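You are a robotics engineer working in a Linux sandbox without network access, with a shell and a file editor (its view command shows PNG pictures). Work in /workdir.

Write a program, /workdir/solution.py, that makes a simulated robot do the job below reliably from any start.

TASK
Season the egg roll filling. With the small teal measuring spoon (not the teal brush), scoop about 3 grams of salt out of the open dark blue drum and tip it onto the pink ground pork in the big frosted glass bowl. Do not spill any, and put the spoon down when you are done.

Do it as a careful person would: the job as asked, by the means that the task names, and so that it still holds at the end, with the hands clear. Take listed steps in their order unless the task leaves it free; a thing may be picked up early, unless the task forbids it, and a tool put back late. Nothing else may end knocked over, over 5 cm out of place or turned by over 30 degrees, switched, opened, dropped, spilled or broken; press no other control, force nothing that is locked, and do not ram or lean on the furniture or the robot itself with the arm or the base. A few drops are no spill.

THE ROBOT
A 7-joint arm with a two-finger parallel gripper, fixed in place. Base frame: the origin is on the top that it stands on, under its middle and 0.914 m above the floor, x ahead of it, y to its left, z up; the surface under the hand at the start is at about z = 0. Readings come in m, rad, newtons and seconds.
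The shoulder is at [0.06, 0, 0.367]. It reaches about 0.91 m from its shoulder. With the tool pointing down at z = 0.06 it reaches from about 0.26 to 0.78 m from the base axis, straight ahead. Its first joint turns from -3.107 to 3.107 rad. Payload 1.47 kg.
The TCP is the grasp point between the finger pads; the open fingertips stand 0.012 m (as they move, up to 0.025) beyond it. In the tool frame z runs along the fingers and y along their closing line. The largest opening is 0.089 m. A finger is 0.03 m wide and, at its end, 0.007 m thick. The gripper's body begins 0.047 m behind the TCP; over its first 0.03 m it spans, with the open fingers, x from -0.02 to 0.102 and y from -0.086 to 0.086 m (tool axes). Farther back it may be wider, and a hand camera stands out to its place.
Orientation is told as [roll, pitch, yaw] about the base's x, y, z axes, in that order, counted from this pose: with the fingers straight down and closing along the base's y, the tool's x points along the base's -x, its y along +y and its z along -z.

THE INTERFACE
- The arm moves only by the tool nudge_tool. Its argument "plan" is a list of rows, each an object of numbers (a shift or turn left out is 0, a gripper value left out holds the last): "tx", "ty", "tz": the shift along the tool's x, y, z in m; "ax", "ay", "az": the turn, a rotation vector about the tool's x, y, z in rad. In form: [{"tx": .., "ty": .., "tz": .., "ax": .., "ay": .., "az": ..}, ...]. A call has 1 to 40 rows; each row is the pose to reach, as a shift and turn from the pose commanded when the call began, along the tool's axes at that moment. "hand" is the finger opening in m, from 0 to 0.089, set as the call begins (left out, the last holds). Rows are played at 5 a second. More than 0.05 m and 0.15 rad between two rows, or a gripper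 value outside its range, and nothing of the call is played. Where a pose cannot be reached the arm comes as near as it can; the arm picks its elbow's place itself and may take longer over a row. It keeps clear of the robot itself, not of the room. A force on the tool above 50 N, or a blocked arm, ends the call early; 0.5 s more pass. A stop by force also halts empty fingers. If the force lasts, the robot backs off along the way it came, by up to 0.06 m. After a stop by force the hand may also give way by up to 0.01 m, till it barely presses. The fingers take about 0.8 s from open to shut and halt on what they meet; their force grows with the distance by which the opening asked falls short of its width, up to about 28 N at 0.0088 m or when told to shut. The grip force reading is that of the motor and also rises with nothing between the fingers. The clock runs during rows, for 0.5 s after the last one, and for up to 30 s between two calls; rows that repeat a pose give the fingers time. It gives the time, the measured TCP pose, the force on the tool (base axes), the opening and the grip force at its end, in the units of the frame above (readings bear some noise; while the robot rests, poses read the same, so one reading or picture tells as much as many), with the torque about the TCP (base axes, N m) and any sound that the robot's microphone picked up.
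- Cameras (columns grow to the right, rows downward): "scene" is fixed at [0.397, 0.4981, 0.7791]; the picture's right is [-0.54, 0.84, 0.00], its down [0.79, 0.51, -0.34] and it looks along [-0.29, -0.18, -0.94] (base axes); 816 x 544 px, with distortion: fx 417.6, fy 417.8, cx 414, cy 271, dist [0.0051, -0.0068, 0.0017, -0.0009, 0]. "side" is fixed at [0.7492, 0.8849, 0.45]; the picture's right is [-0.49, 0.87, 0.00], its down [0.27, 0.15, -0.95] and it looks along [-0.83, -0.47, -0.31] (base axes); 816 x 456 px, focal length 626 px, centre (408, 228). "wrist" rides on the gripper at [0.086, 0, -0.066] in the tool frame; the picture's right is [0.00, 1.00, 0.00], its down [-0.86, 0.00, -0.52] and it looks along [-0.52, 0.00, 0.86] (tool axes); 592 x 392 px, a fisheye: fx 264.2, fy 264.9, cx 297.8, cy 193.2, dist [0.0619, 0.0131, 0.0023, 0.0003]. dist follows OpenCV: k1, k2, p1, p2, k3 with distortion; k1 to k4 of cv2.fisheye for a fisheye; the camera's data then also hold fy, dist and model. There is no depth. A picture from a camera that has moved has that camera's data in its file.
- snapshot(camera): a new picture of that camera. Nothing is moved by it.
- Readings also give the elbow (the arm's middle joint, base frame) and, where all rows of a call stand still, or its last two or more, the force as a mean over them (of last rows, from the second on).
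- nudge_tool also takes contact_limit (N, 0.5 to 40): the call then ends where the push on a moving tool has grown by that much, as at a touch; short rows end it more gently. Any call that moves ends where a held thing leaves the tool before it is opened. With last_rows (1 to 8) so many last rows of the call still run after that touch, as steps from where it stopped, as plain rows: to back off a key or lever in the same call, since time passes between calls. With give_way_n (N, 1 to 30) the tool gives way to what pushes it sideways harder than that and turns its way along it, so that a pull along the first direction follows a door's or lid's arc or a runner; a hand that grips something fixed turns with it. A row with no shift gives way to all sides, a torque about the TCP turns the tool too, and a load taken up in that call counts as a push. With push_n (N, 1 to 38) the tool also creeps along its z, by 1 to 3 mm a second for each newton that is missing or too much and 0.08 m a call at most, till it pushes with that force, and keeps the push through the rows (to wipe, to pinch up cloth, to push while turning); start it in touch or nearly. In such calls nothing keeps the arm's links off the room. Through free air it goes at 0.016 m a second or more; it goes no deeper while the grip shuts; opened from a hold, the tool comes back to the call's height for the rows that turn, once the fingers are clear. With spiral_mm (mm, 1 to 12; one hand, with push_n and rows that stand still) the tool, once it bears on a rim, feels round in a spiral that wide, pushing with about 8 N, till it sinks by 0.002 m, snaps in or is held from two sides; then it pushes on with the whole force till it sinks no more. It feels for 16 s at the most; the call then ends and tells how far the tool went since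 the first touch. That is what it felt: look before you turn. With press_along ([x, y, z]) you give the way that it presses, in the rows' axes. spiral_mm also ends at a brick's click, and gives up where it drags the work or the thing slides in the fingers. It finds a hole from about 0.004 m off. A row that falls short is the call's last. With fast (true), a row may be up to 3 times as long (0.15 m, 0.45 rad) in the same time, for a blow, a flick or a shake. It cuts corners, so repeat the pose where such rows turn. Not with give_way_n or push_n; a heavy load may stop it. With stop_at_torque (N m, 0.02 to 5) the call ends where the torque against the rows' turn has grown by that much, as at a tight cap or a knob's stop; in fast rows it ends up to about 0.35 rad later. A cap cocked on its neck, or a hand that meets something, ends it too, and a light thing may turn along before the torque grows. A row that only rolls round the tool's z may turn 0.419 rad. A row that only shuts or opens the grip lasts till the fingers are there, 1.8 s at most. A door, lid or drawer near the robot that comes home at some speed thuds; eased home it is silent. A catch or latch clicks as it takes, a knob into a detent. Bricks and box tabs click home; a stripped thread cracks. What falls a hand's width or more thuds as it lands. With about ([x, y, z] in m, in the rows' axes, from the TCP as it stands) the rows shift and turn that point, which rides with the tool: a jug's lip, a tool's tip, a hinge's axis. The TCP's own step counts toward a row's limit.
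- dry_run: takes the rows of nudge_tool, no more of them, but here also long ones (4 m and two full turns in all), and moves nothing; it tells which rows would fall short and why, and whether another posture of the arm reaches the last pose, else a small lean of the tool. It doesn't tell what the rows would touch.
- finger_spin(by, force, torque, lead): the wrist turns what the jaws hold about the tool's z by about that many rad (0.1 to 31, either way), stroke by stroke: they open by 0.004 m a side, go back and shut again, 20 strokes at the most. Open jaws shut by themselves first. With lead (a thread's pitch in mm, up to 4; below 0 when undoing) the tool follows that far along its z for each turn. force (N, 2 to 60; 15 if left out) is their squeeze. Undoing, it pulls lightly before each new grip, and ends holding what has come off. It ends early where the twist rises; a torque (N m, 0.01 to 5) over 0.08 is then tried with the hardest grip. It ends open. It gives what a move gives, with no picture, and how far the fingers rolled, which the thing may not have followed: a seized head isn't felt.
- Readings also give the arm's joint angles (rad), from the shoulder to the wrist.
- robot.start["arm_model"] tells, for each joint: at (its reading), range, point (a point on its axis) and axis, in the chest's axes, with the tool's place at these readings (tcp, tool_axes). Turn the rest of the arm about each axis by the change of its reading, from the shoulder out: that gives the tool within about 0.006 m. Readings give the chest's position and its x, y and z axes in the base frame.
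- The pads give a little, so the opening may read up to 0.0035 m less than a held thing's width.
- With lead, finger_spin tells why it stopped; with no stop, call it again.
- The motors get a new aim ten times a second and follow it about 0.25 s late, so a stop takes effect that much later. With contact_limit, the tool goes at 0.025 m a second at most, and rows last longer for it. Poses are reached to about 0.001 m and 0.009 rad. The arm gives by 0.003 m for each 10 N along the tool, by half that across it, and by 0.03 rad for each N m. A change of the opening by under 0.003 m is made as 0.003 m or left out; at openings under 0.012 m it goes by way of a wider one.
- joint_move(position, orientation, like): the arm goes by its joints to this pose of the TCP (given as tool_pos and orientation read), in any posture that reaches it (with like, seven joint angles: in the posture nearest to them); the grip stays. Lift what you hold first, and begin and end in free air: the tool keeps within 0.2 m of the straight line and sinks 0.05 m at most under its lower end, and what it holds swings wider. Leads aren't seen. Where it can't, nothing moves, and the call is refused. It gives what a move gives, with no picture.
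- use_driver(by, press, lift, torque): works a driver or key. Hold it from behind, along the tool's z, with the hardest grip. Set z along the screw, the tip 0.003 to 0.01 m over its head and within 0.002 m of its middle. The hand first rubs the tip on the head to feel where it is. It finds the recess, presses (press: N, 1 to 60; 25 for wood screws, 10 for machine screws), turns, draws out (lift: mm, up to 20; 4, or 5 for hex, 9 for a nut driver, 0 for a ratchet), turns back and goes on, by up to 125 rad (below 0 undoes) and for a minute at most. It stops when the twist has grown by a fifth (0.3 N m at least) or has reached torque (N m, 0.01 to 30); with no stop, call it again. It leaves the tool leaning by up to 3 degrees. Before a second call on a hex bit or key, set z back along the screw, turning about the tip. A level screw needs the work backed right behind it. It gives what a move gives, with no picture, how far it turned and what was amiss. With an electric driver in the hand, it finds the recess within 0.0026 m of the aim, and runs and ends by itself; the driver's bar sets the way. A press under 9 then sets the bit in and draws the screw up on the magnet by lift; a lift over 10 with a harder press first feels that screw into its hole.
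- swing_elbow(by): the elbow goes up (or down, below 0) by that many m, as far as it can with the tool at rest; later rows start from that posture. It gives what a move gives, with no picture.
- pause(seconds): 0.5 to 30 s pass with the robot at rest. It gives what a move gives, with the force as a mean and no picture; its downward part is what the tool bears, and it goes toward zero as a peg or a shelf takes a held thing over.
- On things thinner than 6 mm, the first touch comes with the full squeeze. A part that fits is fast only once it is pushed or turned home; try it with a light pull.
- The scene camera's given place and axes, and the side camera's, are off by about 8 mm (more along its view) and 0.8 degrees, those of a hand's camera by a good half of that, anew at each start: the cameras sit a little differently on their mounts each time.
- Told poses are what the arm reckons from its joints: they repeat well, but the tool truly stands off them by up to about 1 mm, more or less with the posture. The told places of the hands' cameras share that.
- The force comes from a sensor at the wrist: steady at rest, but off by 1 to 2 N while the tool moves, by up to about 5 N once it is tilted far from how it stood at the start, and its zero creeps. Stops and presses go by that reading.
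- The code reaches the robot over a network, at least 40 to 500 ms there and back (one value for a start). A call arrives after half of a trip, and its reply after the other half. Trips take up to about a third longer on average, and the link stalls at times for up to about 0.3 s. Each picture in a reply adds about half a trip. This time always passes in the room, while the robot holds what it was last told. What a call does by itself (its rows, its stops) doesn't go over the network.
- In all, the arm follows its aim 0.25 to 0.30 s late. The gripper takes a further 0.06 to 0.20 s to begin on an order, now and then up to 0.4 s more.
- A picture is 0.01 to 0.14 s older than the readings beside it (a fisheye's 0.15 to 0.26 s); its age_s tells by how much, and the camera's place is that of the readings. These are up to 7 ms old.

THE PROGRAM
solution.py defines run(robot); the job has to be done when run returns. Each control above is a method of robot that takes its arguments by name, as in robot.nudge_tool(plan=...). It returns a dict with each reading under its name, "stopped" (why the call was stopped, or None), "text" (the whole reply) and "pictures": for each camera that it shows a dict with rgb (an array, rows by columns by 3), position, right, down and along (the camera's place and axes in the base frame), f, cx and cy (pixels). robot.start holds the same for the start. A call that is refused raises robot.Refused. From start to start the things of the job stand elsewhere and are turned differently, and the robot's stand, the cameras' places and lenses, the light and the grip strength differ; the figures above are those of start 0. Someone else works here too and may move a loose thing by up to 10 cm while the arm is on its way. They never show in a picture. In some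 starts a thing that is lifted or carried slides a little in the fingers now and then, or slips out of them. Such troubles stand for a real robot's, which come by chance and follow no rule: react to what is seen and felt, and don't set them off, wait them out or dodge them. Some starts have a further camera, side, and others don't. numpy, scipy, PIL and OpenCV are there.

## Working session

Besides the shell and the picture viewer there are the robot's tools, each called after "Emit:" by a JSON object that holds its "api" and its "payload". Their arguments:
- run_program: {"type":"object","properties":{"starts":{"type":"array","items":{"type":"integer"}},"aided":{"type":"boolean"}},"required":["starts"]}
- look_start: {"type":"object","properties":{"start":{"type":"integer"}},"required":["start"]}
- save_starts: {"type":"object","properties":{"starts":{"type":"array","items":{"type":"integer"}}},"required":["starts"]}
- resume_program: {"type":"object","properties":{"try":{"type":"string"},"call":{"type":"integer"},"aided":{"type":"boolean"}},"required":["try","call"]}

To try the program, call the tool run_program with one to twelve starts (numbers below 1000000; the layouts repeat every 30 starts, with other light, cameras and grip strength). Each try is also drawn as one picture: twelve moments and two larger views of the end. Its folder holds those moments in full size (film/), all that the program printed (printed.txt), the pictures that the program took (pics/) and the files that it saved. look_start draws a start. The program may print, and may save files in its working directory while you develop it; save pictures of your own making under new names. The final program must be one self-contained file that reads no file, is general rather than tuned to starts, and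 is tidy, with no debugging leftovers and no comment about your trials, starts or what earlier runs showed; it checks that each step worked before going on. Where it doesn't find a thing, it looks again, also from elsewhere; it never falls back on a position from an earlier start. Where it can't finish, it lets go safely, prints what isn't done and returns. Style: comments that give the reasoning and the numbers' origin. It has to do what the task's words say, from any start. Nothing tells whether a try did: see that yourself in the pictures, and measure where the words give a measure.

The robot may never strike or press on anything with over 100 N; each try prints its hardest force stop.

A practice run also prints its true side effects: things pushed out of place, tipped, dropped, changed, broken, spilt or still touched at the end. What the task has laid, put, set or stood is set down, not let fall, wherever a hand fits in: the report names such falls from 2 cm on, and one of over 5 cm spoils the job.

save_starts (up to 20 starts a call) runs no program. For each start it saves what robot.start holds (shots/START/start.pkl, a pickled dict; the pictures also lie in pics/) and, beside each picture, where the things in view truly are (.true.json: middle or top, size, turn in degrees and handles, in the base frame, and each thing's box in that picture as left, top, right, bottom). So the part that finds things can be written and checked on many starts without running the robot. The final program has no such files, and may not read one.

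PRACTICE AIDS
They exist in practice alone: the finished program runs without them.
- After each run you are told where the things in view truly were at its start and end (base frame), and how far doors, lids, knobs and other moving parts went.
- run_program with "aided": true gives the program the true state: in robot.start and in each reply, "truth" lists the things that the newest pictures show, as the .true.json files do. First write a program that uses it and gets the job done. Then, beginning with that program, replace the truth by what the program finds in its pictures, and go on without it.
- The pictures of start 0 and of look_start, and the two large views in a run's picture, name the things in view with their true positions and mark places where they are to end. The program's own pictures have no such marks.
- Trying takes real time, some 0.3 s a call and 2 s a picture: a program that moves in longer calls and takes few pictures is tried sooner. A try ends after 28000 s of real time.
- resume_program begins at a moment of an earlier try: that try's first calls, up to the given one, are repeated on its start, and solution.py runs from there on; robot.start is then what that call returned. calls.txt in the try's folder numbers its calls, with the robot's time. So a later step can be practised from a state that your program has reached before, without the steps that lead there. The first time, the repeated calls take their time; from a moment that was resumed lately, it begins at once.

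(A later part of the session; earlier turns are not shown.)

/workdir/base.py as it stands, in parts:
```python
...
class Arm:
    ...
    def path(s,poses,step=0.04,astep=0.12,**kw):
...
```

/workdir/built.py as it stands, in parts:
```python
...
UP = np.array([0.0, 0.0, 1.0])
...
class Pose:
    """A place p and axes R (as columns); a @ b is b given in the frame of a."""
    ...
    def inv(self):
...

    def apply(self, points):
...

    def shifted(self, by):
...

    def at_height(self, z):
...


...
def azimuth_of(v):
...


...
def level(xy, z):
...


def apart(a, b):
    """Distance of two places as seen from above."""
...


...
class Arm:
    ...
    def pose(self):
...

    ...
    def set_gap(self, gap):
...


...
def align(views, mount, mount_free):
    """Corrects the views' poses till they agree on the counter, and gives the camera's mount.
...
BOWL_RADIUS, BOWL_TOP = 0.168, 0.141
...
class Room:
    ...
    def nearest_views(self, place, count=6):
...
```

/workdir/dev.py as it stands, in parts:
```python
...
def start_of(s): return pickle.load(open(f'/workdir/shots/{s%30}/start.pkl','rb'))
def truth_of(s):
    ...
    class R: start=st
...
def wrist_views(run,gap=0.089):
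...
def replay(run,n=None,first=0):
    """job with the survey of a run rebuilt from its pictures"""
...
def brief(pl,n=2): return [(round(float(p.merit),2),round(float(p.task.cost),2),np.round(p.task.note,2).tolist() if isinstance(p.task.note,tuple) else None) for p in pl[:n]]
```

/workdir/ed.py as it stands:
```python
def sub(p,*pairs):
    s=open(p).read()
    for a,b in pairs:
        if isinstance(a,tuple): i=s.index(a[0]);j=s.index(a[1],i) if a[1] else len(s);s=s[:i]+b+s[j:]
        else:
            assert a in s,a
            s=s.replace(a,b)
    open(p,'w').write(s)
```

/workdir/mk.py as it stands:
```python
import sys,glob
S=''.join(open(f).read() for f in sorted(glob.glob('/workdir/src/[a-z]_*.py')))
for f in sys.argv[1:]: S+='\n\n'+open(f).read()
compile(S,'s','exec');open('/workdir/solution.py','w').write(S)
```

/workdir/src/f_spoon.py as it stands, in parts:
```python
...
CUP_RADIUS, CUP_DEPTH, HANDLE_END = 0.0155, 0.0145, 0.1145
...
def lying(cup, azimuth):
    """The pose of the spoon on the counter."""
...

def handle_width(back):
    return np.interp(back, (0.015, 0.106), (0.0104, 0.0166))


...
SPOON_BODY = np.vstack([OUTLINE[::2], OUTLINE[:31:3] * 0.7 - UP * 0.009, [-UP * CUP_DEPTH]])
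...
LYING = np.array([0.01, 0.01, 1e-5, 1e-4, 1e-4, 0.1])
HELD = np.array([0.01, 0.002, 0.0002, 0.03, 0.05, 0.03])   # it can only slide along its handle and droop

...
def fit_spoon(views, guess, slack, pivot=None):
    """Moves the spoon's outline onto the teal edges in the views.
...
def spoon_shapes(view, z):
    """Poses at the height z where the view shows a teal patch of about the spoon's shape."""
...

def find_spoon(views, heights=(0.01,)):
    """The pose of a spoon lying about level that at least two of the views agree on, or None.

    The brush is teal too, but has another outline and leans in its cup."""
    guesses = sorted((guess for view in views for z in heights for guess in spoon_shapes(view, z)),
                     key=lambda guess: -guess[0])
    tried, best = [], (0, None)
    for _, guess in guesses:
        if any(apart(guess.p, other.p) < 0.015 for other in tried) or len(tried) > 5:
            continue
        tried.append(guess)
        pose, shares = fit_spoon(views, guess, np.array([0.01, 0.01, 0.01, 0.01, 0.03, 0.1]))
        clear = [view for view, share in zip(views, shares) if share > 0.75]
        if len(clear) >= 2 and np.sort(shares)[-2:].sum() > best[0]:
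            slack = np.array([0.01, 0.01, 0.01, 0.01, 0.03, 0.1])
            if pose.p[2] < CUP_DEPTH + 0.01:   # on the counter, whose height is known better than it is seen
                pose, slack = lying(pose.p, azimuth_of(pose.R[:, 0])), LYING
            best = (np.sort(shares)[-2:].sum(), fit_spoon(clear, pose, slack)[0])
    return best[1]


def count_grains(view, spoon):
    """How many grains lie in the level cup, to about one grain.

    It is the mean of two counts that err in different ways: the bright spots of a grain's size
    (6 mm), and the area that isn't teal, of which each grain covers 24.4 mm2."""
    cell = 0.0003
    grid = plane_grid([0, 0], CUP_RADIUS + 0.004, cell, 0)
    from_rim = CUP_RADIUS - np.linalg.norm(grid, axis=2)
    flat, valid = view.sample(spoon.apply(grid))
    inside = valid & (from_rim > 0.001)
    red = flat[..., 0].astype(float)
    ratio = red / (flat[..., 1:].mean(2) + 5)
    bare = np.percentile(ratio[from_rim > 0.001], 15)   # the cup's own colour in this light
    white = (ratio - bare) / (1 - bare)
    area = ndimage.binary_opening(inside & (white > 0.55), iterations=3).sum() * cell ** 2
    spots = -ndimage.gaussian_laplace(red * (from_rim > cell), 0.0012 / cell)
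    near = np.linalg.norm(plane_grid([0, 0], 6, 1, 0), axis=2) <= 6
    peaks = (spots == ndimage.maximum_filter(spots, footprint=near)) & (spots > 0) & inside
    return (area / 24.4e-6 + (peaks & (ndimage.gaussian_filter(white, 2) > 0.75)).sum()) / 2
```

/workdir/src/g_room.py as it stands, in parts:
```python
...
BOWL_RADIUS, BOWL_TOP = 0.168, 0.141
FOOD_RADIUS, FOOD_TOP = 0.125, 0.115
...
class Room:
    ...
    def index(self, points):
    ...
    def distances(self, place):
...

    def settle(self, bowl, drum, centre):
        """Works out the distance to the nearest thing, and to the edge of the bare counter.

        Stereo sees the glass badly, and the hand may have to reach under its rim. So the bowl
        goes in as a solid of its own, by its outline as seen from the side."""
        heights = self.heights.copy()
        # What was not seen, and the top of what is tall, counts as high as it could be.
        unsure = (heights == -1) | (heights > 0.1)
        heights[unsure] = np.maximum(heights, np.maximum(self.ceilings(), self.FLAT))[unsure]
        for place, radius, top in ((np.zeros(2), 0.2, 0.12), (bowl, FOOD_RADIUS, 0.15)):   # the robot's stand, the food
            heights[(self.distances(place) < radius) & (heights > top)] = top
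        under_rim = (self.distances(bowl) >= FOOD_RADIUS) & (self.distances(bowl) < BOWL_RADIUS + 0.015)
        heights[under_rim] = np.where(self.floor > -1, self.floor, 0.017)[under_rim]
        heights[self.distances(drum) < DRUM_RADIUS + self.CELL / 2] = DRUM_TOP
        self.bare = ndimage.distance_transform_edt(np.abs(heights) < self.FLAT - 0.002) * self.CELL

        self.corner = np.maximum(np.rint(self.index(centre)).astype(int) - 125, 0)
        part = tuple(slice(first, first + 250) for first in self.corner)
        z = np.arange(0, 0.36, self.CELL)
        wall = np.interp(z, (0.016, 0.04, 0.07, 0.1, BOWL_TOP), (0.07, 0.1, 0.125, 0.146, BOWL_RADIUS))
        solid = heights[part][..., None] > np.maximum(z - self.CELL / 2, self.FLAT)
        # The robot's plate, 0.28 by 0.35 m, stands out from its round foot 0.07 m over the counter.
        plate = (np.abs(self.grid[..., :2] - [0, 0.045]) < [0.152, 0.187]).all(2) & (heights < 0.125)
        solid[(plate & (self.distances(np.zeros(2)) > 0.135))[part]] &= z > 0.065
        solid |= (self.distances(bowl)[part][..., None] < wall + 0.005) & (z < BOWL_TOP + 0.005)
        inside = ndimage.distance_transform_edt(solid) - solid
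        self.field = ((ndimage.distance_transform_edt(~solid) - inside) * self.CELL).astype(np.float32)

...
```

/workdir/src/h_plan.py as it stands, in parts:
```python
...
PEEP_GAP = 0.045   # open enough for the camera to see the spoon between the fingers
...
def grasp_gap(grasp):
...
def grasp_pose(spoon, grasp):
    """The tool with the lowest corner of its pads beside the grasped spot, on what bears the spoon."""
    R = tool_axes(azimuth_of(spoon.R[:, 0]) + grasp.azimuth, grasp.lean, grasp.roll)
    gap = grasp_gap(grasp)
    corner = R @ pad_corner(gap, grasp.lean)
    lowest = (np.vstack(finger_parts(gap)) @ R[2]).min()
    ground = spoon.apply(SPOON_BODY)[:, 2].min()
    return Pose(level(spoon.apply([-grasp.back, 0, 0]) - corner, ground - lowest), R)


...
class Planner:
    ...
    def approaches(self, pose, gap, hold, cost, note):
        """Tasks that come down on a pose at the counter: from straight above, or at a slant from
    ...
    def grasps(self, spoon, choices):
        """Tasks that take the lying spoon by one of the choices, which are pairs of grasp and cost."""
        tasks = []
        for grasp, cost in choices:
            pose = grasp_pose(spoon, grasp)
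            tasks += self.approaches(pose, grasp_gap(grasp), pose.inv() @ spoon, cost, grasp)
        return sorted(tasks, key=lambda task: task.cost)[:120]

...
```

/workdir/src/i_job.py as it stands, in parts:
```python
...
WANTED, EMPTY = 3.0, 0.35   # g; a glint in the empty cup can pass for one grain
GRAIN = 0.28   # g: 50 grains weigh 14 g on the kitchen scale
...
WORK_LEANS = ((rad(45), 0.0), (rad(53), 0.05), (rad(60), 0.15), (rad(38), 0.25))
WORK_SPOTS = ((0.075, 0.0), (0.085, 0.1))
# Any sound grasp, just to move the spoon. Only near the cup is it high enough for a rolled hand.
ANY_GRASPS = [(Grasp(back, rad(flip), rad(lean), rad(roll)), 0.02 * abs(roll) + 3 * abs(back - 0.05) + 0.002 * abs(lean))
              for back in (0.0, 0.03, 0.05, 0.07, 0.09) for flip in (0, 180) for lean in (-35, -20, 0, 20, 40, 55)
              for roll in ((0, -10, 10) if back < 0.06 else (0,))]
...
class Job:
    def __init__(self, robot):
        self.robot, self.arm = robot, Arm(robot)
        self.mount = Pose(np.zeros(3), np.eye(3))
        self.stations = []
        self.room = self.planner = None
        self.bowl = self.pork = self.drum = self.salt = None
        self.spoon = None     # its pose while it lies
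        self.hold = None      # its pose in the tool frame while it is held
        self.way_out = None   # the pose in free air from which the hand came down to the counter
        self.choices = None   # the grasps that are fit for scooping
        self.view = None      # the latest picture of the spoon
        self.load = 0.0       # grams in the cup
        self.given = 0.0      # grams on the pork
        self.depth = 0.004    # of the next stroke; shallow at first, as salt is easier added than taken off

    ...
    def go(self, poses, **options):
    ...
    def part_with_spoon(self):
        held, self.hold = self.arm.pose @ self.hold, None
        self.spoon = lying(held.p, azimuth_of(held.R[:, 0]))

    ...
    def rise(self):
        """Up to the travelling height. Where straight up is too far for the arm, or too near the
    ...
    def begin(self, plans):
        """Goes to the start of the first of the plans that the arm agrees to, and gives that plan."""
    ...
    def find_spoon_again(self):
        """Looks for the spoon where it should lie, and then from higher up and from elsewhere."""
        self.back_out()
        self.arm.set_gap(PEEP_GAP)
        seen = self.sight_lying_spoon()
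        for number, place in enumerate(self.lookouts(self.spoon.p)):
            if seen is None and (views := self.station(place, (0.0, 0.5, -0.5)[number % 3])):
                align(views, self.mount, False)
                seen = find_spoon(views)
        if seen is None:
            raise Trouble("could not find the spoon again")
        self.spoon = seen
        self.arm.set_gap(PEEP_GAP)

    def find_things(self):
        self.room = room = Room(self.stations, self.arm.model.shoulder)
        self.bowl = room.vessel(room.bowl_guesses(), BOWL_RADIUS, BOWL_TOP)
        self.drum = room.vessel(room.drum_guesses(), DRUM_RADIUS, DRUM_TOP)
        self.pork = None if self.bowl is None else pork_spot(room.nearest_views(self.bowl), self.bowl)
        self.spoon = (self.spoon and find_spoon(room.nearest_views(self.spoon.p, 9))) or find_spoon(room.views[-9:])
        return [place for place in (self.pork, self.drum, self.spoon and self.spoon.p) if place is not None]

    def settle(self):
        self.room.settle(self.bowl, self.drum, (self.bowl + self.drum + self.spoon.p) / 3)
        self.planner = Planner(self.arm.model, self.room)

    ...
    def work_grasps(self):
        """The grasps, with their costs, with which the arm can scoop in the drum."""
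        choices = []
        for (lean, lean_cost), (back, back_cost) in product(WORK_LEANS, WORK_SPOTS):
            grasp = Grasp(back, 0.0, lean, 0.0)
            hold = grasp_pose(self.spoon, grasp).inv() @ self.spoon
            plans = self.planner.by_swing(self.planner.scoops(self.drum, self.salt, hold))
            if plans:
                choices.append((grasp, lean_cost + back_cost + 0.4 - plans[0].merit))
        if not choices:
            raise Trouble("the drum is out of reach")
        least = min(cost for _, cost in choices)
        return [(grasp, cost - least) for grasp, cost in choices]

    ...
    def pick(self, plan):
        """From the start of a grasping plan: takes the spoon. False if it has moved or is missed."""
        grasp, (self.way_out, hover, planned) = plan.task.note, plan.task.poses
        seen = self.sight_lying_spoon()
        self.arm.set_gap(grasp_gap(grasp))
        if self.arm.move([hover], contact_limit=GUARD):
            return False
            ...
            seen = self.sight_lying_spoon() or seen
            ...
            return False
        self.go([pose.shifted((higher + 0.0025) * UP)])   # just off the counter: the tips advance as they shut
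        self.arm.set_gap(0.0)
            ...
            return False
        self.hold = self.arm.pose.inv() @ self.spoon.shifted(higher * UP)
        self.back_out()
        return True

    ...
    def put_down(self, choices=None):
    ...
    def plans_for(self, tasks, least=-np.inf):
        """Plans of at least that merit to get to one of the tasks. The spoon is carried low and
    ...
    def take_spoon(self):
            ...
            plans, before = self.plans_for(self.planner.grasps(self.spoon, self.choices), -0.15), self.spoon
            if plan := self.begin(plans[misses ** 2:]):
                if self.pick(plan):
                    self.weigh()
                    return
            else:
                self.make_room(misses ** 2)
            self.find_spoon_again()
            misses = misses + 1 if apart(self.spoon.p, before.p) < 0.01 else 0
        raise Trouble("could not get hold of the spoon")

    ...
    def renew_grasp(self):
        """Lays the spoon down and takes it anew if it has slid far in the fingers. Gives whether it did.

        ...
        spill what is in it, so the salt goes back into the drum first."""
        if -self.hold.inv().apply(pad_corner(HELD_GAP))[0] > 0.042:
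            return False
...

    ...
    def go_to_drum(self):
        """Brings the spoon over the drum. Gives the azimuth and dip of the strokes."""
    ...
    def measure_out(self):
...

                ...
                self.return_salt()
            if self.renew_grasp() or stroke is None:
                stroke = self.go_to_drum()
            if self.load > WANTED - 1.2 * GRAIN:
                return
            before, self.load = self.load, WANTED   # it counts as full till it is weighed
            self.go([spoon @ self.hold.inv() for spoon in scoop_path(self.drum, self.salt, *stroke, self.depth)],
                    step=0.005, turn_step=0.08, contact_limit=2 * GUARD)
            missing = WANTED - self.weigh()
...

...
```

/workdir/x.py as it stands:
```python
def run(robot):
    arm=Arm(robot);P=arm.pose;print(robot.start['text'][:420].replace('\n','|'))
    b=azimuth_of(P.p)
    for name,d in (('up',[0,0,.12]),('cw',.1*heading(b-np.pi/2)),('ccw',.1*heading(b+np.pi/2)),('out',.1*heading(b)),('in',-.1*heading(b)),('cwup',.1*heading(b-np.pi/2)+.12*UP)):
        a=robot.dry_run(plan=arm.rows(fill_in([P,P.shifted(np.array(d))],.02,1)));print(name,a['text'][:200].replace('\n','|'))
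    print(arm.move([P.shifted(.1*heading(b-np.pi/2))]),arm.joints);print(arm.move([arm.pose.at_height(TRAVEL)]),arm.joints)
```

View /workdir/v/a.png

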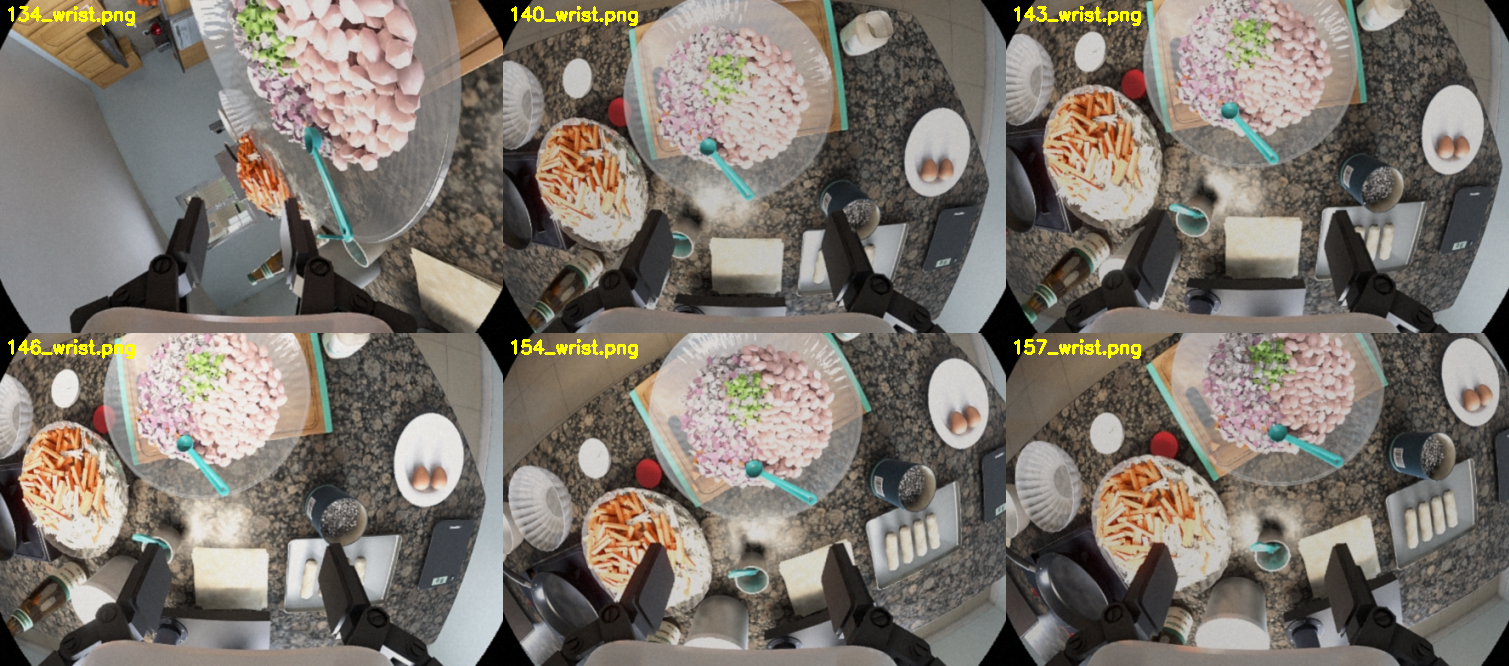

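```bash
cd /workdir; cat > /tmp/e.py <<'E'
import sys;sys.path.insert(0,'/workdir')
from ed import sub
sub('src/f_spoon.py',
('''def handle_width(back):''','''def is_raised(spoon):
    """Whether it lies on or in something taller than the cutting board, as it may after a fall."""
    return spoon.p[2] > 0.04


def handle_width(back):'''))
sub('src/g_room.py',
('def settle(self, bowl, drum, centre):','def settle(self, bowl, drum, spoon):'),
('''goes in as a solid of its own, by its outline as seen from the side."""''','''goes in as a solid of its own, by its outline as seen from the side. To get a fallen spoon
        out, it is hollow instead, down to 25 mm deep in the loose food."""'''),
('''        for place, radius, top in ((np.zeros(2), 0.2, 0.12), (bowl, FOOD_RADIUS, 0.15)):   # the robot's stand, the food
''','''        filled = FOOD_TOP - 0.025 if is_raised(spoon) else BOWL_TOP + 0.005
        for place, radius, top in ((np.zeros(2), 0.2, 0.12), (bowl, FOOD_RADIUS, filled)):   # the robot, the food
'''),
('np.rint(self.index(centre))','np.rint(self.index((bowl + drum + spoon.p) / 3))'),
('''        solid |= (self.distances(bowl)[part][..., None] < wall + 0.005) & (z < BOWL_TOP + 0.005)
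''','''        outside = self.distances(bowl)[part][..., None] - wall
        solid |= (outside < 0.005) & (z < np.where(outside < -0.008, filled, BOWL_TOP + 0.005))
'''))
sub('src/h_plan.py',
('''    ground = spoon.apply(SPOON_BODY)[:, 2].min()
    return Pose(level(spoon.apply([-grasp.back, 0, 0]) - corner, ground - lowest), R)''','''    spot = spoon.apply([-grasp.back, 0, 0])
    ground = spot[2] - 0.012 if is_raised(spoon) else spoon.apply(SPOON_BODY)[:, 2].min()
    return Pose(level(spot - corner, ground - lowest), R)'''),
('''            tasks += self.approaches(pose, grasp_gap(grasp), pose.inv() @ spoon, cost, grasp)''',
'''            hold = None if is_raised(spoon) else pose.inv() @ spoon   # the map can't part it from what it lies on
            tasks += self.approaches(pose, grasp_gap(grasp), hold, cost, grasp)'''))
sub('src/i_job.py',
('self.room.settle(self.bowl, self.drum, (self.bowl + self.drum + self.spoon.p) / 3)','self.room.settle(self.bowl, self.drum, self.spoon)'),
('WORK_SPOTS = ((0.075, 0.0), (0.085, 0.1))','WORK_SPOTS = ((0.088, 0.0), (0.075, 0.15))   # far back, there is more handle to slide along'),
('''        self.spoon = seen
        self.arm.set_gap(PEEP_GAP)
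''','''        self.spoon = seen
        if is_raised(seen):
            self.settle()
        self.arm.set_gap(PEEP_GAP)
'''),
('''        self.go([pose.shifted((higher + 0.0025) * UP)])''','''        higher *= not is_raised(seen)   # then the fingers may find nothing to touch
        self.go([pose.shifted((higher + 0.0018) * UP)])'''),
('''        if self.pick(plan):
            self.put_down(self.choices)
''','''        if self.pick(plan):
            if is_raised(self.spoon):
                self.spoon = self.spoon.at_height(CUP_DEPTH)
                self.rise()
                self.settle()
            self.put_down(self.choices)
'''),
('''            if plan := self.begin(plans[misses ** 2:]):''','''            if not is_raised(before) and (plan := self.begin(plans[misses ** 2:])):'''),
('''            hold = grasp_pose(self.spoon, grasp).inv() @ self.spoon
''','''            hold = grasp_pose(flat, grasp).inv() @ flat
'''),
('''        choices = []
        for (lean''','''        choices, flat = [], lying(np.zeros(2), 0)
        for (lean'''),
('[0] > 0.042:','[0] > 0.06:'),
('''            if self.renew_grasp() or stroke is None:
                stroke = self.go_to_drum()
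            if self.load > WANTED - 1.2 * GRAIN:
                return
''','''            if self.load > WANTED - 1.2 * GRAIN:
                return
            if self.renew_grasp() or stroke is None:
                stroke = self.go_to_drum()
'''),
)
E
python /tmp/e.py; cat > t4.py <<'E'
from dev import *
run='runs/039_start120'
job=replay(run);V=wrist_views(run)[1]
views=[v for v in V if v.name in('140','143','146')]
align(views,job.mount,False);sp=find_spoon(views);print(sp.p,np.degrees(Rotation.from_matrix(sp.R).as_euler('ZYX')))
for v in views: print(fit_spoon([v],sp,LYING)[1])
job.spoon=sp;job.settle();P=job.planner
print(brief(job.plans_for(P.grasps(sp,ANY_GRASPS)),6))
E
python t4.py; sed -n '/def measure_out/,/def sprinkle/p' src/i_job.py
```

```text
[-0.0153  0.5948  0.0965] [128.0265  -3.2615   0.1124]
[0.8592]
[0.7746]
[0.8451]
[]
    def measure_out(self):
        """Strokes through the salt, each time a little deeper, till the cup holds the amount.

        What is in the cup stays there in a stroke. Once the cup bites, 1 mm more adds about 1 g."""
        stroke, over, idle = None, 1.5 * GRAIN, 0
        for _ in range(40):
            if self.load > WANTED + over:
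                stroke, over = None, min(over + 0.25 * GRAIN, 2 * GRAIN)
                self.depth -= 0.0005 * (self.load - WANTED)
                self.return_salt()
            if self.load > WANTED - 1.2 * GRAIN:
                return
            if self.renew_grasp() or stroke is None:
                stroke = self.go_to_drum()
            before, self.load = self.load, WANTED   # it counts as full till it is weighed
            self.go([spoon @ self.hold.inv() for spoon in scoop_path(self.drum, self.salt, *stroke, self.depth)],
                    step=0.005, turn_step=0.08, contact_limit=2 * GUARD)
            missing = WANTED - self.weigh()
            print(f"stroke {self.depth:.4f} {self.load:.2f}", end="; ")
            if missing > 0:
                idle = idle + 1 if self.load < before + GRAIN else 0
                self.depth = min(self.depth + max(0.0006 * (missing - 0.4), 0.0002) + 0.0003 * idle, DEEPEST)
        raise Trouble("could not measure out the salt")

    def sprinkle(self):
```

```bash
cd /workdir; cat > /tmp/e.py <<'E'
import sys;sys.path.insert(0,'/workdir')
from ed import sub
sub('src/f_spoon.py',
('''HELD = np.array(''','''FALLEN = np.array([0.01, 0.01, 0.02, 0.1, 0.3, 0.1])
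HELD = np.array('''),
(('def find_spoon(views','def count_grains'),'''def find_spoon(views, fallen=False):
    """The pose of the spoon that at least two of the views agree on, or None.

    The brush is teal too, but has another outline and leans in its cup. So the spoon is taken to
    lie on the counter or the board, unless it has fallen."""
    guesses = sorted((guess for view in views for z in (0.01, FOOD_TOP)[:1 + fallen] for guess in spoon_shapes(view, z)),
                     key=lambda guess: -guess[0])
    tried, best = [], (0, None)
    for _, guess in guesses:
        if any(np.linalg.norm(guess.p - other.p) < 0.015 for other in tried) or len(tried) > 5:
            continue
        tried.append(guess)
        slack = FALLEN if is_raised(guess) else FALLEN * [1, 1, 0.5, 0.1, 0.1, 1]
        pose, shares = fit_spoon(views, guess, slack)
        clear = [view for view, share in zip(views, shares) if share > 0.75]
        if len(clear) >= 2 and np.sort(shares)[-2:].sum() > best[0] and (fallen or not is_raised(pose)):
            if pose.p[2] < CUP_DEPTH + 0.01:   # on the counter, whose height is known better than it is seen
                pose, slack = lying(pose.p, azimuth_of(pose.R[:, 0])), LYING
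            best = (np.sort(shares)[-2:].sum(), fit_spoon(clear, pose, slack)[0])
    return best[1]


'''))
sub('src/i_job.py',
('seen = find_spoon(views)','seen = find_spoon(views, self.fallen)'),
('''        self.spoon = (self.spoon and find_spoon(room.nearest_views(self.spoon.p, 9))) or find_spoon(room.views[-9:])
''','''        near = self.spoon and find_spoon(room.nearest_views(self.spoon.p, 9), self.fallen)
        self.spoon = near or find_spoon(room.views[-9:], self.fallen)
'''),
('''        self.hold = None      # its''','''        self.fallen = False   # whether it has slipped out since it was last held
        self.hold = None      # its'''),
('''        held, self.hold = self.arm.pose @ self.hold, None
''','''        held, self.hold, self.fallen = self.arm.pose @ self.hold, None, True
'''),
('''        self.hold = self.arm.pose.inv() @ self.spoon.shifted(higher * UP)
''','''        self.hold, self.fallen = self.arm.pose.inv() @ self.spoon.shifted(higher * UP), False
'''))
E
python /tmp/e.py; cat > t4.py <<'E'
from dev import *
run='runs/039_start120'
job=replay(run);V=wrist_views(run)[1]
views=[v for v in V if v.name in('140','143','146')]
align(views,job.mount,False);sp=find_spoon(views,True);print(sp.p,np.degrees(Rotation.from_matrix(sp.R).as_euler('ZYX')),sp.apply([-.0495,0,-.005]))
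for v in views: print(fit_spoon([v],sp,LYING)[1])
job.spoon=sp;job.settle();P=job.planner
print(brief(job.plans_for(P.grasps(sp,ANY_GRASPS)),6))
# the brush as a false spoon
for run in sorted(glob.glob('runs/039*')):
    j=replay(run,4);b=np.array(truth_of(int(run.split('start')[1]))['teal pastry brush']['centre']);o=[]
    for st in j.stations:
        for v in st:
            for s,g in spoon_shapes(v,FOOD_TOP)+spoon_shapes(v,.01):
                p,sh=fit_spoon(st,g,FALLEN)
                if apart(p.apply([-.05,0,0]),j.spoon.apply([-.05,0,0]))>.04: o.append(round(np.sort(sh)[-2],2))
    r=find_spoon(j.stations[0],True)
    print(run[-3:],max(o,default=None),r and np.round(r.p-j.spoon.p,3),flush=True)
E
timeout 570 python t4.py
```

```text
[-0.0132  0.5963  0.1057] [133.9646  19.5098   4.6471] [0.02   0.5612 0.1176]
[1.]
[1.]
[1.]
[(0.32, 0.11, [0.03, 3.14, -0.35, 0.0]), (0.32, 0.11, [0.03, 0.0, 0.35, 0.0]), (0.32, 0.12, [0.03, 0.0, 0.0, 0.0]), (0.32, 0.12, [0.03, 3.14, 0.0, 0.0]), (0.29, 0.14, [0.03, 0.0, -0.35, 0.0]), (0.29, 0.14, [0.03, 3.14, 0.35, 0.0])]
111 0.77 [-0. -0.  0.]
112 0.8 [0. 0. 0.]
114 0.7 [-0. -0. -0.]
115 1.0 [-0.  0. -0.]
116 0.74 NoneTraceback (most recent call last):
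  File "/workdir/t4.py", line 11, in <module>
    j=replay(run,4);b=np.array(truth_of(int(run.split('start')[1]))['teal pastry brush']['centre']);o=[]
  File "/workdir/dev.py", line 41, in replay
    job.spoon=find_spoon([v for st in job.stations[:3] for v in st]);job.find_things();job.salt=job.room.salt_level(job.drum);job.room.take_out(job.spoon);job.settle();return job
                                                                                                                                                           ~~~~~~~~~~^^
  File "/workdir/built.py", line 1243, in settle
    self.room.settle(self.bowl, self.drum, self.spoon)
    ~~~~~~~~~~~~~~~~^^^^^^^^^^^^^^^^^^^^^^^^^^^^^^^^^^
  File "/workdir/built.py", line 752, in settle
    heights[(self.distances(place) < radius) & (heights > top)] = top
             ~~~~~~~~~~~~~~^^^^^^^
  File "/workdir/built.py", line 689, in distances
    return np.linalg.norm(self.grid[..., :2] - place[:2], axis=2)
                                               ~~~~~^^^^
TypeError: 'NoneType' object is not subscriptable
```

```bash
cd /workdir; cat > /tmp/e.py <<'E'
import sys;sys.path.insert(0,'/workdir')
from ed import sub
sub('src/f_spoon.py',
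('''FALLEN = np.array([0.01, 0.01, 0.02, 0.1, 0.3, 0.1])
''','''LEVEL = np.array([0.01, 0.01, 0.01, 0.01, 0.03, 0.1])
FALLEN = np.array([0.01, 0.01, 0.02, 0.1, 0.3, 0.1])
'''),
(('def find_spoon(views','def count_grains'),'''def find_spoon(views, vessel=None):
    """The pose of the spoon that at least two of the views agree on, or None.

    It is looked for on the counter and the board; or, given a vessel's place, fallen into that.
    The brush is teal too, but has another outline and leans in its cup."""
    z, slack, least = (0.01, LEVEL, 0.75) if vessel is None else (FOOD_TOP, FALLEN, 0.85)
    tried, best = [], (0, None)
    for _, guess in sorted((guess for view in views for guess in spoon_shapes(view, z)), key=lambda pair: -pair[0]):
        if any(apart(guess.p, other.p) < 0.015 for other in tried) or len(tried) > 5:
            continue
        tried.append(guess)
        pose, shares = fit_spoon(views, guess, slack)
        clear = [view for view, share in zip(views, shares) if share > least]
        likely = not is_raised(pose) if vessel is None else is_raised(pose) and apart(pose.p, vessel) < BOWL_RADIUS
        if likely and len(clear) >= 2 and np.sort(shares)[-2:].sum() > best[0]:
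            flat = pose.p[2] < CUP_DEPTH + 0.01   # on the counter, whose height is known better than it is seen
            pose = lying(pose.p, azimuth_of(pose.R[:, 0])) if flat else pose
            best = (np.sort(shares)[-2:].sum(), fit_spoon(clear, pose, LYING if flat else slack)[0])
    return best[1]


'''))
sub('src/i_job.py',
('seen = find_spoon(views, self.fallen)','seen = self.spoon_in(views)'),
('''        near = self.spoon and find_spoon(room.nearest_views(self.spoon.p, 9), self.fallen)
        self.spoon = near or find_spoon(room.views[-9:], self.fallen)
''','''        near = self.spoon and self.spoon_in(room.nearest_views(self.spoon.p, 9))
        self.spoon = near or self.spoon_in(room.views[-9:])
'''),
('''    def find_things(self):''','''    def spoon_in(self, views):
        vessels = [place for place in (self.bowl, self.drum) if self.fallen and place is not None]
        return next(filter(None, (find_spoon(views, vessel) for vessel in [None] + vessels)), None)

    def find_things(self):'''))
E
python /tmp/e.py; cat > t4.py <<'E'
from dev import *
run='runs/039_start120'
job=replay(run);V=wrist_views(run)[1]
views=[v for v in V if v.name in('140','143','146')]
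align(views,job.mount,False);job.fallen=True;sp=job.spoon_in(views);print(sp.p,np.degrees(Rotation.from_matrix(sp.R).as_euler('ZYX')),sp.apply([-.0495,0,-.005]))
for run in sorted(glob.glob('runs/039*')):
    try: j=replay(run,4)
    except TypeError: print(run,'short');continue
    print(run[-3:],[(r.p.round(2)) for st in j.stations for v in (j.bowl,j.drum) if (r:=find_spoon(st,v))],flush=True)
E
timeout 570 python t4.py
python - <<'E'
from dev import *
st=start_of(0);open('x.py','w').write(f'''
_run2=run
class Inj:
    def __init__(s,r): s.r=r;s.start=dict(r.start,arm_model={st["arm_model"]!r})
    def __getattr__(s,n): return getattr(s.r,n)
_init=Job.__init__
def init(s,r):
    _init(s,r);s.fallen=True;s.given=2.8
Job.__init__=init
def run(robot): _run2(Inj(robot))
''')
E
python mk.py tr.py x.py
```

```text
[-0.0132  0.5963  0.1057] [133.9646  19.5098   4.6471] [0.02   0.5612 0.1176]
111 []
112 []
114 []
115 []
116 []
runs/039_start118 short
120 []
121 []
122 []
123 []
124 []
runs/039_start127 short
```

Emit:
{"api": "resume_program", "payload": {"try": "runs/039_start120", "call": 106}}

```text
start 120: the program ran to its end; ended at 455 s after 96 calls; force stops 0; side effects: none; picture: runs/040_start120/film.png
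truly, at the start (base frame, m): teal measuring spoon middle [0.027, 0.458, 0.003], turned 39.0 degrees; salt drum middle [0.26, 0.46, 0.064], turned 0.0 degrees; frosted glass bowl middle [0.02, 0.676, 0.078], turned 0.0 degrees; cornstarch lid middle [-0.245, 0.247, 0.148], turned 0.0 degrees; teal pastry brush middle [-0.112, 0.391, 0.062], turned 109.0 degrees; brush cup middle [-0.105, 0.375, 0.038], turned 0.0 degrees; cornstarch canister middle [-0.245, 0.247, 0.076], turned 0.0 degrees; egg roll wrapper middle [0.041, 0.26, 0.005], its own corners [[-0.057, 0.177, 0.003], [0.12, 0.161, 0.005], [0.136, 0.339, 0.005], [-0.041, 0.355, 0.004]], 100% lying open; egg roll wrapper middle [0.038, 0.258, 0.003], its own corners [[-0.056, 0.172, 0.002], [0.121, 0.162, 0.002], [0.132, 0.34, 0.003], [-0.046, 0.35, 0.002]], 100% lying open; egg roll wrapper middle [0.043, 0.255, 0.004], its own corners [[-0.04, 0.158, 0.004], [0.137, 0.17, 0.004], [0.126, 0.348, 0.004], [-0.052, 0.336, 0.004]], 100% lying open; big fluted bowl middle [-0.297, 0.511, 0.054], turned 0.0 degrees; egg roll wrapper middle [0.044, 0.259, 0.002], its own corners [[-0.043, 0.165, 0.002], [0.135, 0.171, 0.001], [0.13, 0.349, 0.002], [-0.048, 0.343, 0.002]], 100% lying open; egg roll wrapper middle [0.041, 0.257, 0.001], its own corners [[-0.051, 0.168, 0.001], [0.128, 0.164, 0.001], [0.132, 0.343, 0.001], [-0.047, 0.346, 0.001]], 100% lying open; carrot piece middle [-0.149, 0.597, 0.02], turned 100.0 degrees; carrot piece middle [-0.136, 0.624, 0.023], turned 20.0 degrees
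truly, at the end (base frame, m): teal measuring spoon middle [-0.008, 0.437, 0.003], turned -12.0 degrees; salt drum middle [0.26, 0.46, 0.064], turned 0.0 degrees; frosted glass bowl middle [0.02, 0.676, 0.078], turned 0.0 degrees; teal pastry brush middle [-0.112, 0.391, 0.062], turned 109.0 degrees; brush cup middle [-0.105, 0.375, 0.038], turned 0.0 degrees; cornstarch lid middle [-0.245, 0.247, 0.148], turned 0.0 degrees; egg roll wrapper middle [0.041, 0.26, 0.005], its own corners [[-0.057, 0.177, 0.003], [0.12, 0.161, 0.005], [0.136, 0.339, 0.005], [-0.041, 0.355, 0.004]], 100% lying open; egg roll wrapper middle [0.043, 0.255, 0.004], its own corners [[-0.04, 0.158, 0.004], [0.137, 0.17, 0.004], [0.126, 0.348, 0.004], [-0.052, 0.336, 0.004]], 100% lying open; egg roll wrapper middle [0.044, 0.259, 0.002], its own corners [[-0.043, 0.165, 0.002], [0.135, 0.171, 0.001], [0.13, 0.349, 0.002], [-0.048, 0.343, 0.002]], 100% lying open; egg roll wrapper middle [0.041, 0.257, 0.001], its own corners [[-0.051, 0.168, 0.001], [0.128, 0.164, 0.001], [0.132, 0.343, 0.001], [-0.047, 0.346, 0.001]], 100% lying open
318 surve ; 348 begin 0.34 sw [0.03,3.14,-0.35,0.0]; 364 touch -8; 370 pick True; 380 begin 0.50 tr [-0.05,0.45]; 388 touch 4; 393 put_d ; 399 find_ [-0.054, 0.45]; 408 begin 0.27 sw [0.09,0.0,0.79,0.0]; 429 pick True; 433 begin 0.29 tr [-0.05,0.45]; 447 put_d ; 452 find_ [-0.054, 0.452]; About 2.8 g of salt are on the pork, and the spoon is put down.
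```

```bash
cd /workdir; python mk.py tr.py
```

```text
(no output)
```

Emit:
{"api": "run_program", "payload": {"starts": [120,125,134,129]}}

```text
start 120: the program ran to its end; ended at 320 s after 144 calls; force stops 0; side effects: none; picture: runs/041_start120/film.png
truly, at the start (base frame, m): teal measuring spoon middle [0.027, 0.458, 0.003], turned 39.0 degrees; salt drum middle [0.26, 0.46, 0.064], turned 0.0 degrees; frosted glass bowl middle [0.02, 0.676, 0.078], turned 0.0 degrees; cornstarch lid middle [-0.245, 0.247, 0.148], turned 0.0 degrees; teal pastry brush middle [-0.112, 0.391, 0.062], turned 109.0 degrees; brush cup middle [-0.105, 0.375, 0.038], turned 0.0 degrees; cornstarch canister middle [-0.245, 0.247, 0.076], turned 0.0 degrees; egg roll wrapper middle [0.041, 0.26, 0.005], its own corners [[-0.057, 0.177, 0.003], [0.12, 0.161, 0.005], [0.136, 0.339, 0.005], [-0.041, 0.355, 0.004]], 100% lying open; egg roll wrapper middle [0.038, 0.258, 0.003], its own corners [[-0.056, 0.172, 0.002], [0.121, 0.162, 0.002], [0.132, 0.34, 0.003], [-0.046, 0.35, 0.002]], 100% lying open; egg roll wrapper middle [0.043, 0.255, 0.004], its own corners [[-0.04, 0.158, 0.004], [0.137, 0.17, 0.004], [0.126, 0.348, 0.004], [-0.052, 0.336, 0.004]], 100% lying open; big fluted bowl middle [-0.297, 0.511, 0.054], turned 0.0 degrees; egg roll wrapper middle [0.044, 0.259, 0.002], its own corners [[-0.043, 0.165, 0.002], [0.135, 0.171, 0.001], [0.13, 0.349, 0.002], [-0.048, 0.343, 0.002]], 100% lying open; egg roll wrapper middle [0.041, 0.257, 0.001], its own corners [[-0.051, 0.168, 0.001], [0.128, 0.164, 0.001], [0.132, 0.343, 0.001], [-0.047, 0.346, 0.001]], 100% lying open; carrot piece middle [-0.149, 0.597, 0.02], turned 100.0 degrees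; carrot piece middle [-0.136, 0.624, 0.023], turned 20.0 degrees
truly, at the end (base frame, m): teal measuring spoon middle [0.014, 0.477, 0.003], turned -30.0 degrees; salt drum middle [0.26, 0.46, 0.064], turned 0.0 degrees; frosted glass bowl middle [0.02, 0.676, 0.078], turned 0.0 degrees; teal pastry brush middle [-0.112, 0.391, 0.062], turned 109.0 degrees; cornstarch lid middle [-0.245, 0.247, 0.148], turned 0.0 degrees; brush cup middle [-0.105, 0.375, 0.038], turned 0.0 degrees; egg roll wrapper middle [0.041, 0.26, 0.005], its own corners [[-0.057, 0.177, 0.003], [0.12, 0.161, 0.005], [0.136, 0.339, 0.005], [-0.041, 0.355, 0.004]], 100% lying open; egg roll wrapper middle [0.043, 0.255, 0.004], its own corners [[-0.04, 0.158, 0.004], [0.137, 0.17, 0.004], [0.126, 0.348, 0.004], [-0.052, 0.336, 0.004]], 100% lying open; egg roll wrapper middle [0.044, 0.259, 0.002], its own corners [[-0.043, 0.165, 0.002], [0.135, 0.171, 0.001], [0.13, 0.349, 0.002], [-0.048, 0.343, 0.002]], 100% lying open; egg roll wrapper middle [0.041, 0.257, 0.001], its own corners [[-0.051, 0.168, 0.001], [0.128, 0.164, 0.001], [0.132, 0.343, 0.001], [-0.047, 0.346, 0.001]], 100% lying open
66 surve ; 89 begin ; 97 begin 0.15 sw [0.0,0.0,0.0,0.0]; 118 pick True; 129 begin 0.47 tr [0.32,0.57]; 143 put_d ; 148 find_ [0.32, 0.576]; 154 begin 0.38 sw [0.09,0.0,0.79,0.0]; [175 nudge_tool z0.123 stopped in row 8: the held thing left the tool; th ] Mishap: the spoon slipped out of the fingers.
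183 find_ [0.331, 0.563]; 190 begin 0.36 sw [0.09,0.0,0.79,0.0]; 205 touch 2; 211 pick True; 219 begin 0.38 tr [2.62,0.96]; 220 follo 4; 232 check 10; stroke 0.0040 1.13; stroke 0.0049 2.40; stroke 0.0051 2.39; 268 check 9; stroke 0.0056 2.82; 274 begin 0.31 tr ; bowl [0.063 0.626 0.179] 2.71; 293 turn_ True; 298 begin -0.13 tr [-0.03,0.51]; 312 put_d ; 318 find_ [-0.028, 0.506]; About 2.8 g of salt are on the pork, and the spoon is put down.

start 125: the program ran to its end; ended at 278 s after 132 calls; force stops 0; side effects: none; picture: runs/041_start125/film.png
truly, at the start (base frame, m): teal measuring spoon middle [0.002, 0.496, 0.003], turned -24.0 degrees; salt drum middle [0.26, 0.46, 0.064], turned 0.0 degrees; frosted glass bowl middle [0.02, 0.676, 0.078], turned 0.0 degrees; big fluted bowl middle [-0.297, 0.511, 0.054], turned 0.0 degrees; teal pastry brush middle [-0.112, 0.391, 0.062], turned 109.0 degrees; cornstarch lid middle [-0.245, 0.247, 0.148], turned 0.0 degrees; carrot piece middle [-0.149, 0.597, 0.02], turned 100.0 degrees; brush cup middle [-0.105, 0.375, 0.038], turned 0.0 degrees; carrot piece middle [-0.136, 0.624, 0.023], turned 20.0 degrees; garlic powder lid middle [-0.24, 0.665, 0.008], turned 0.0 degrees; cornstarch canister middle [-0.245, 0.247, 0.076], turned 0.0 degrees; oyster sauce cap middle [-0.426, 0.25, 0.29], turned 112.0 degrees; onion piece middle [-0.072, 0.668, 0.022], turned 30.0 degrees; oyster sauce bottle middle [-0.426, 0.25, 0.147], turned 112.0 degrees; salt drum lid middle [-0.37, 0.76, 0.005], turned 0.0 degrees; egg roll wrapper middle [0.041, 0.26, 0.005], its own corners [[-0.057, 0.177, 0.003], [0.12, 0.161, 0.005], [0.136, 0.339, 0.005], [-0.041, 0.355, 0.004]], 100% lying open
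truly, at the end (base frame, m): teal measuring spoon middle [0.134, 0.477, 0.003], turned -140.0 degrees; salt drum middle [0.26, 0.46, 0.064], turned 0.0 degrees; frosted glass bowl middle [0.02, 0.676, 0.078], turned 0.0 degrees; teal pastry brush middle [-0.112, 0.391, 0.062], turned 109.0 degrees; brush cup middle [-0.105, 0.375, 0.038], turned 0.0 degrees; egg roll wrapper middle [0.041, 0.26, 0.005], its own corners [[-0.057, 0.177, 0.003], [0.12, 0.161, 0.005], [0.136, 0.339, 0.005], [-0.041, 0.355, 0.004]], 100% lying open
[1 nudge_tool z0.273 stopped in row 2: the arm was blocked (arm near th ] 67 surve ; 89 begin ; 95 begin -0.03 sw [0.09,3.14,-0.61,0.0]; 116 pick True; 122 begin 0.60 tr [-0.05,0.45]; 136 put_d ; 142 find_ [-0.05, 0.449]; 152 begin 0.23 sw [0.09,0.0,0.79,0.0]; 174 pick True; 201 begin 0.37 sw [0.0,0.96]; stroke 0.0040 2.51; stroke 0.0042 3.16; 233 begin 0.33 tr ; bowl [0.07  0.629 0.181] 3.22; 250 turn_ True; 255 begin -0.18 tr [0.17,0.51]; 269 put_d ; 275 find_ [0.171, 0.506]; About 3.2 g of salt are on the pork, and the spoon is put down.

start 134: the program ran to its end; ended at 269 s after 125 calls; force stops 0; side effects: none; picture: runs/041_start134/film.png
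truly, at the start (base frame, m): teal measuring spoon middle [0.688, -0.136, 0.003], turned 137.0 degrees; salt drum middle [0.863, -0.212, 0.064], turned -45.0 degrees; frosted glass bowl middle [0.846, 0.111, 0.078], turned -45.0 degrees; oyster sauce cap middle [0.229, 0.125, 0.29], turned 67.0 degrees; cornstarch lid middle [0.355, -0.006, 0.148], turned -45.0 degrees; big fluted bowl middle [0.505, 0.218, 0.054], turned -45.0 degrees; oyster sauce bottle middle [0.229, 0.125, 0.147], turned 67.0 degrees; teal pastry brush middle [0.551, 0.002, 0.062], turned 64.0 degrees; cornstarch canister middle [0.355, -0.006, 0.076], turned -45.0 degrees; brush cup middle [0.544, -0.014, 0.038], turned -45.0 degrees; carrot piece middle [0.67, 0.174, 0.02], turned 55.0 degrees; carrot piece middle [0.699, 0.184, 0.023], turned -25.0 degrees; garlic powder lid middle [0.654, 0.287, 0.008], turned -45.0 degrees
truly, at the end (base frame, m): teal measuring spoon middle [0.849, -0.108, 0.003], turned 179.0 degrees; salt drum middle [0.863, -0.212, 0.064], turned -45.0 degrees; frosted glass bowl middle [0.846, 0.111, 0.078], turned -45.0 degrees; teal pastry brush middle [0.551, 0.002, 0.062], turned 64.0 degrees; brush cup middle [0.544, -0.014, 0.038], turned -45.0 degrees; egg roll wrapper middle [0.566, -0.198, 0.005], its own corners [[0.438, -0.188, 0.003], [0.553, -0.324, 0.005], [0.69, -0.21, 0.005], [0.575, -0.073, 0.004]], 100% lying open; egg roll wrapper middle [0.564, -0.204, 0.004], its own corners [[0.438, -0.213, 0.004], [0.571, -0.33, 0.004], [0.689, -0.196, 0.004], [0.554, -0.079, 0.004]], 100% lying open; egg roll wrapper middle [0.568, -0.202, 0.002], its own corners [[0.44, -0.206, 0.002], [0.57, -0.328, 0.001], [0.693, -0.198, 0.002], [0.562, -0.076,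 0.002]], 100% lying open; egg roll wrapper middle [0.563, -0.198, 0.003], its own corners [[0.435, -0.192, 0.002], [0.554, -0.324, 0.002], [0.687, -0.206, 0.003], [0.568, -0.073, 0.002]], 100% lying open
truly, parts that move: gas can cover turns from 0 (shut) to 100 (open) degrees: -0 at the start, -0 to -0 on the way, -0 at the end; linen drawer slides from 0 (shut) to 360 (open) mm: 0 at the start, 0 to 0 on the way, 0 at the end
59 surve ; 78 begin ; 86 begin 0.43 sw [0.05,3.14,0.0,0.0]; 106 pick True; 112 begin 0.52 tr [0.5,-0.43]; 125 put_d ; 130 find_ [0.499, -0.431]; 140 begin 0.42 sw [0.09,0.0,1.05,0.0]; 160 pick True; 172 begin 0.06 sw [6.02,0.66]; stroke 0.0040 1.19; stroke 0.0048 1.40; stroke 0.0059 1.93; stroke 0.0063 2.83; 225 begin 0.34 tr ; bowl [0.847 0.042 0.181] 2.82; 242 turn_ True; 247 begin -0.15 tr [0.9,-0.11]; 261 put_d ; 266 find_ [0.896, -0.108]; About 2.8 g of salt are on the pork, and the spoon is put down.

start 129: the program ran to its end; ended at 226 s after 98 calls; force stops 0; side effects: none; picture: runs/041_start129/film.png
truly, at the start (base frame, m): teal measuring spoon middle [0.072, 0.42, 0.003], turned -136.0 degrees; salt drum middle [0.26, 0.46, 0.064], turned 0.0 degrees; frosted glass bowl middle [0.02, 0.676, 0.078], turned 0.0 degrees; egg roll middle [0.327, 0.27, 0.018], turned 93.0 degrees; egg roll middle [0.372, 0.27, 0.018], turned 96.0 degrees; egg roll middle [0.282, 0.27, 0.018], turned 90.0 degrees; steel tray middle [0.33, 0.27, 0.009], turned 0.0 degrees; egg roll middle [0.237, 0.27, 0.018], turned 87.0 degrees; egg middle [0.502, 0.527, 0.025], turned -11.0 degrees; egg middle [0.561, 0.529, 0.025], turned -43.0 degrees; white plate middle [0.535, 0.568, 0.012], turned 0.0 degrees; egg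 roll wrapper middle [0.043, 0.255, 0.004], its own corners [[-0.04, 0.158, 0.004], [0.137, 0.17, 0.004], [0.126, 0.348, 0.004], [-0.052, 0.336, 0.004]], 100% lying open; egg roll wrapper middle [0.041, 0.26, 0.005], its own corners [[-0.057, 0.177, 0.003], [0.12, 0.161, 0.005], [0.136, 0.339, 0.005], [-0.041, 0.355, 0.004]], 100% lying open; egg roll wrapper middle [0.044, 0.259, 0.002], its own corners [[-0.043, 0.165, 0.002], [0.135, 0.171, 0.001], [0.13, 0.349, 0.002], [-0.048, 0.343, 0.002]], 100% lying open; egg roll wrapper middle [0.041, 0.257, 0.001], its own corners [[-0.051, 0.168, 0.001], [0.128, 0.164, 0.001], [0.132, 0.343, 0.001], [-0.047, 0.346, 0.001]], 100% lying open
truly, at the end (base frame, m): teal measuring spoon middle [0.086, 0.475, 0.003], turned -110.0 degrees; salt drum middle [0.26, 0.46, 0.064], turned 0.0 degrees; frosted glass bowl middle [0.02, 0.676, 0.078], turned 0.0 degrees; teal pastry brush middle [-0.112, 0.391, 0.062], turned 109.0 degrees; egg roll middle [0.237, 0.27, 0.018], turned 87.0 degrees; egg roll wrapper middle [0.041, 0.26, 0.005], its own corners [[-0.057, 0.177, 0.003], [0.12, 0.161, 0.005], [0.136, 0.339, 0.005], [-0.041, 0.355, 0.004]], 100% lying open; egg roll middle [0.282, 0.27, 0.018], turned 90.0 degrees
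69 surve ; 95 begin 0.07 sw [0.09,0.0,0.66,0.0]; 117 pick True; 125 begin 0.36 tr [0.26,0.96]; stroke 0.0040 1.39; stroke 0.0047 2.40; stroke 0.0049 2.63; stroke 0.0054 2.93; 182 begin 0.29 tr ; bowl [0.078 0.633 0.18 ] 2.76; 198 turn_ True; 203 begin -0.12 tr [0.11,0.52]; 218 put_d ; 224 find_ [0.106, 0.521]; About 2.9 g of salt are on the pork, and the spoon is put down.
```

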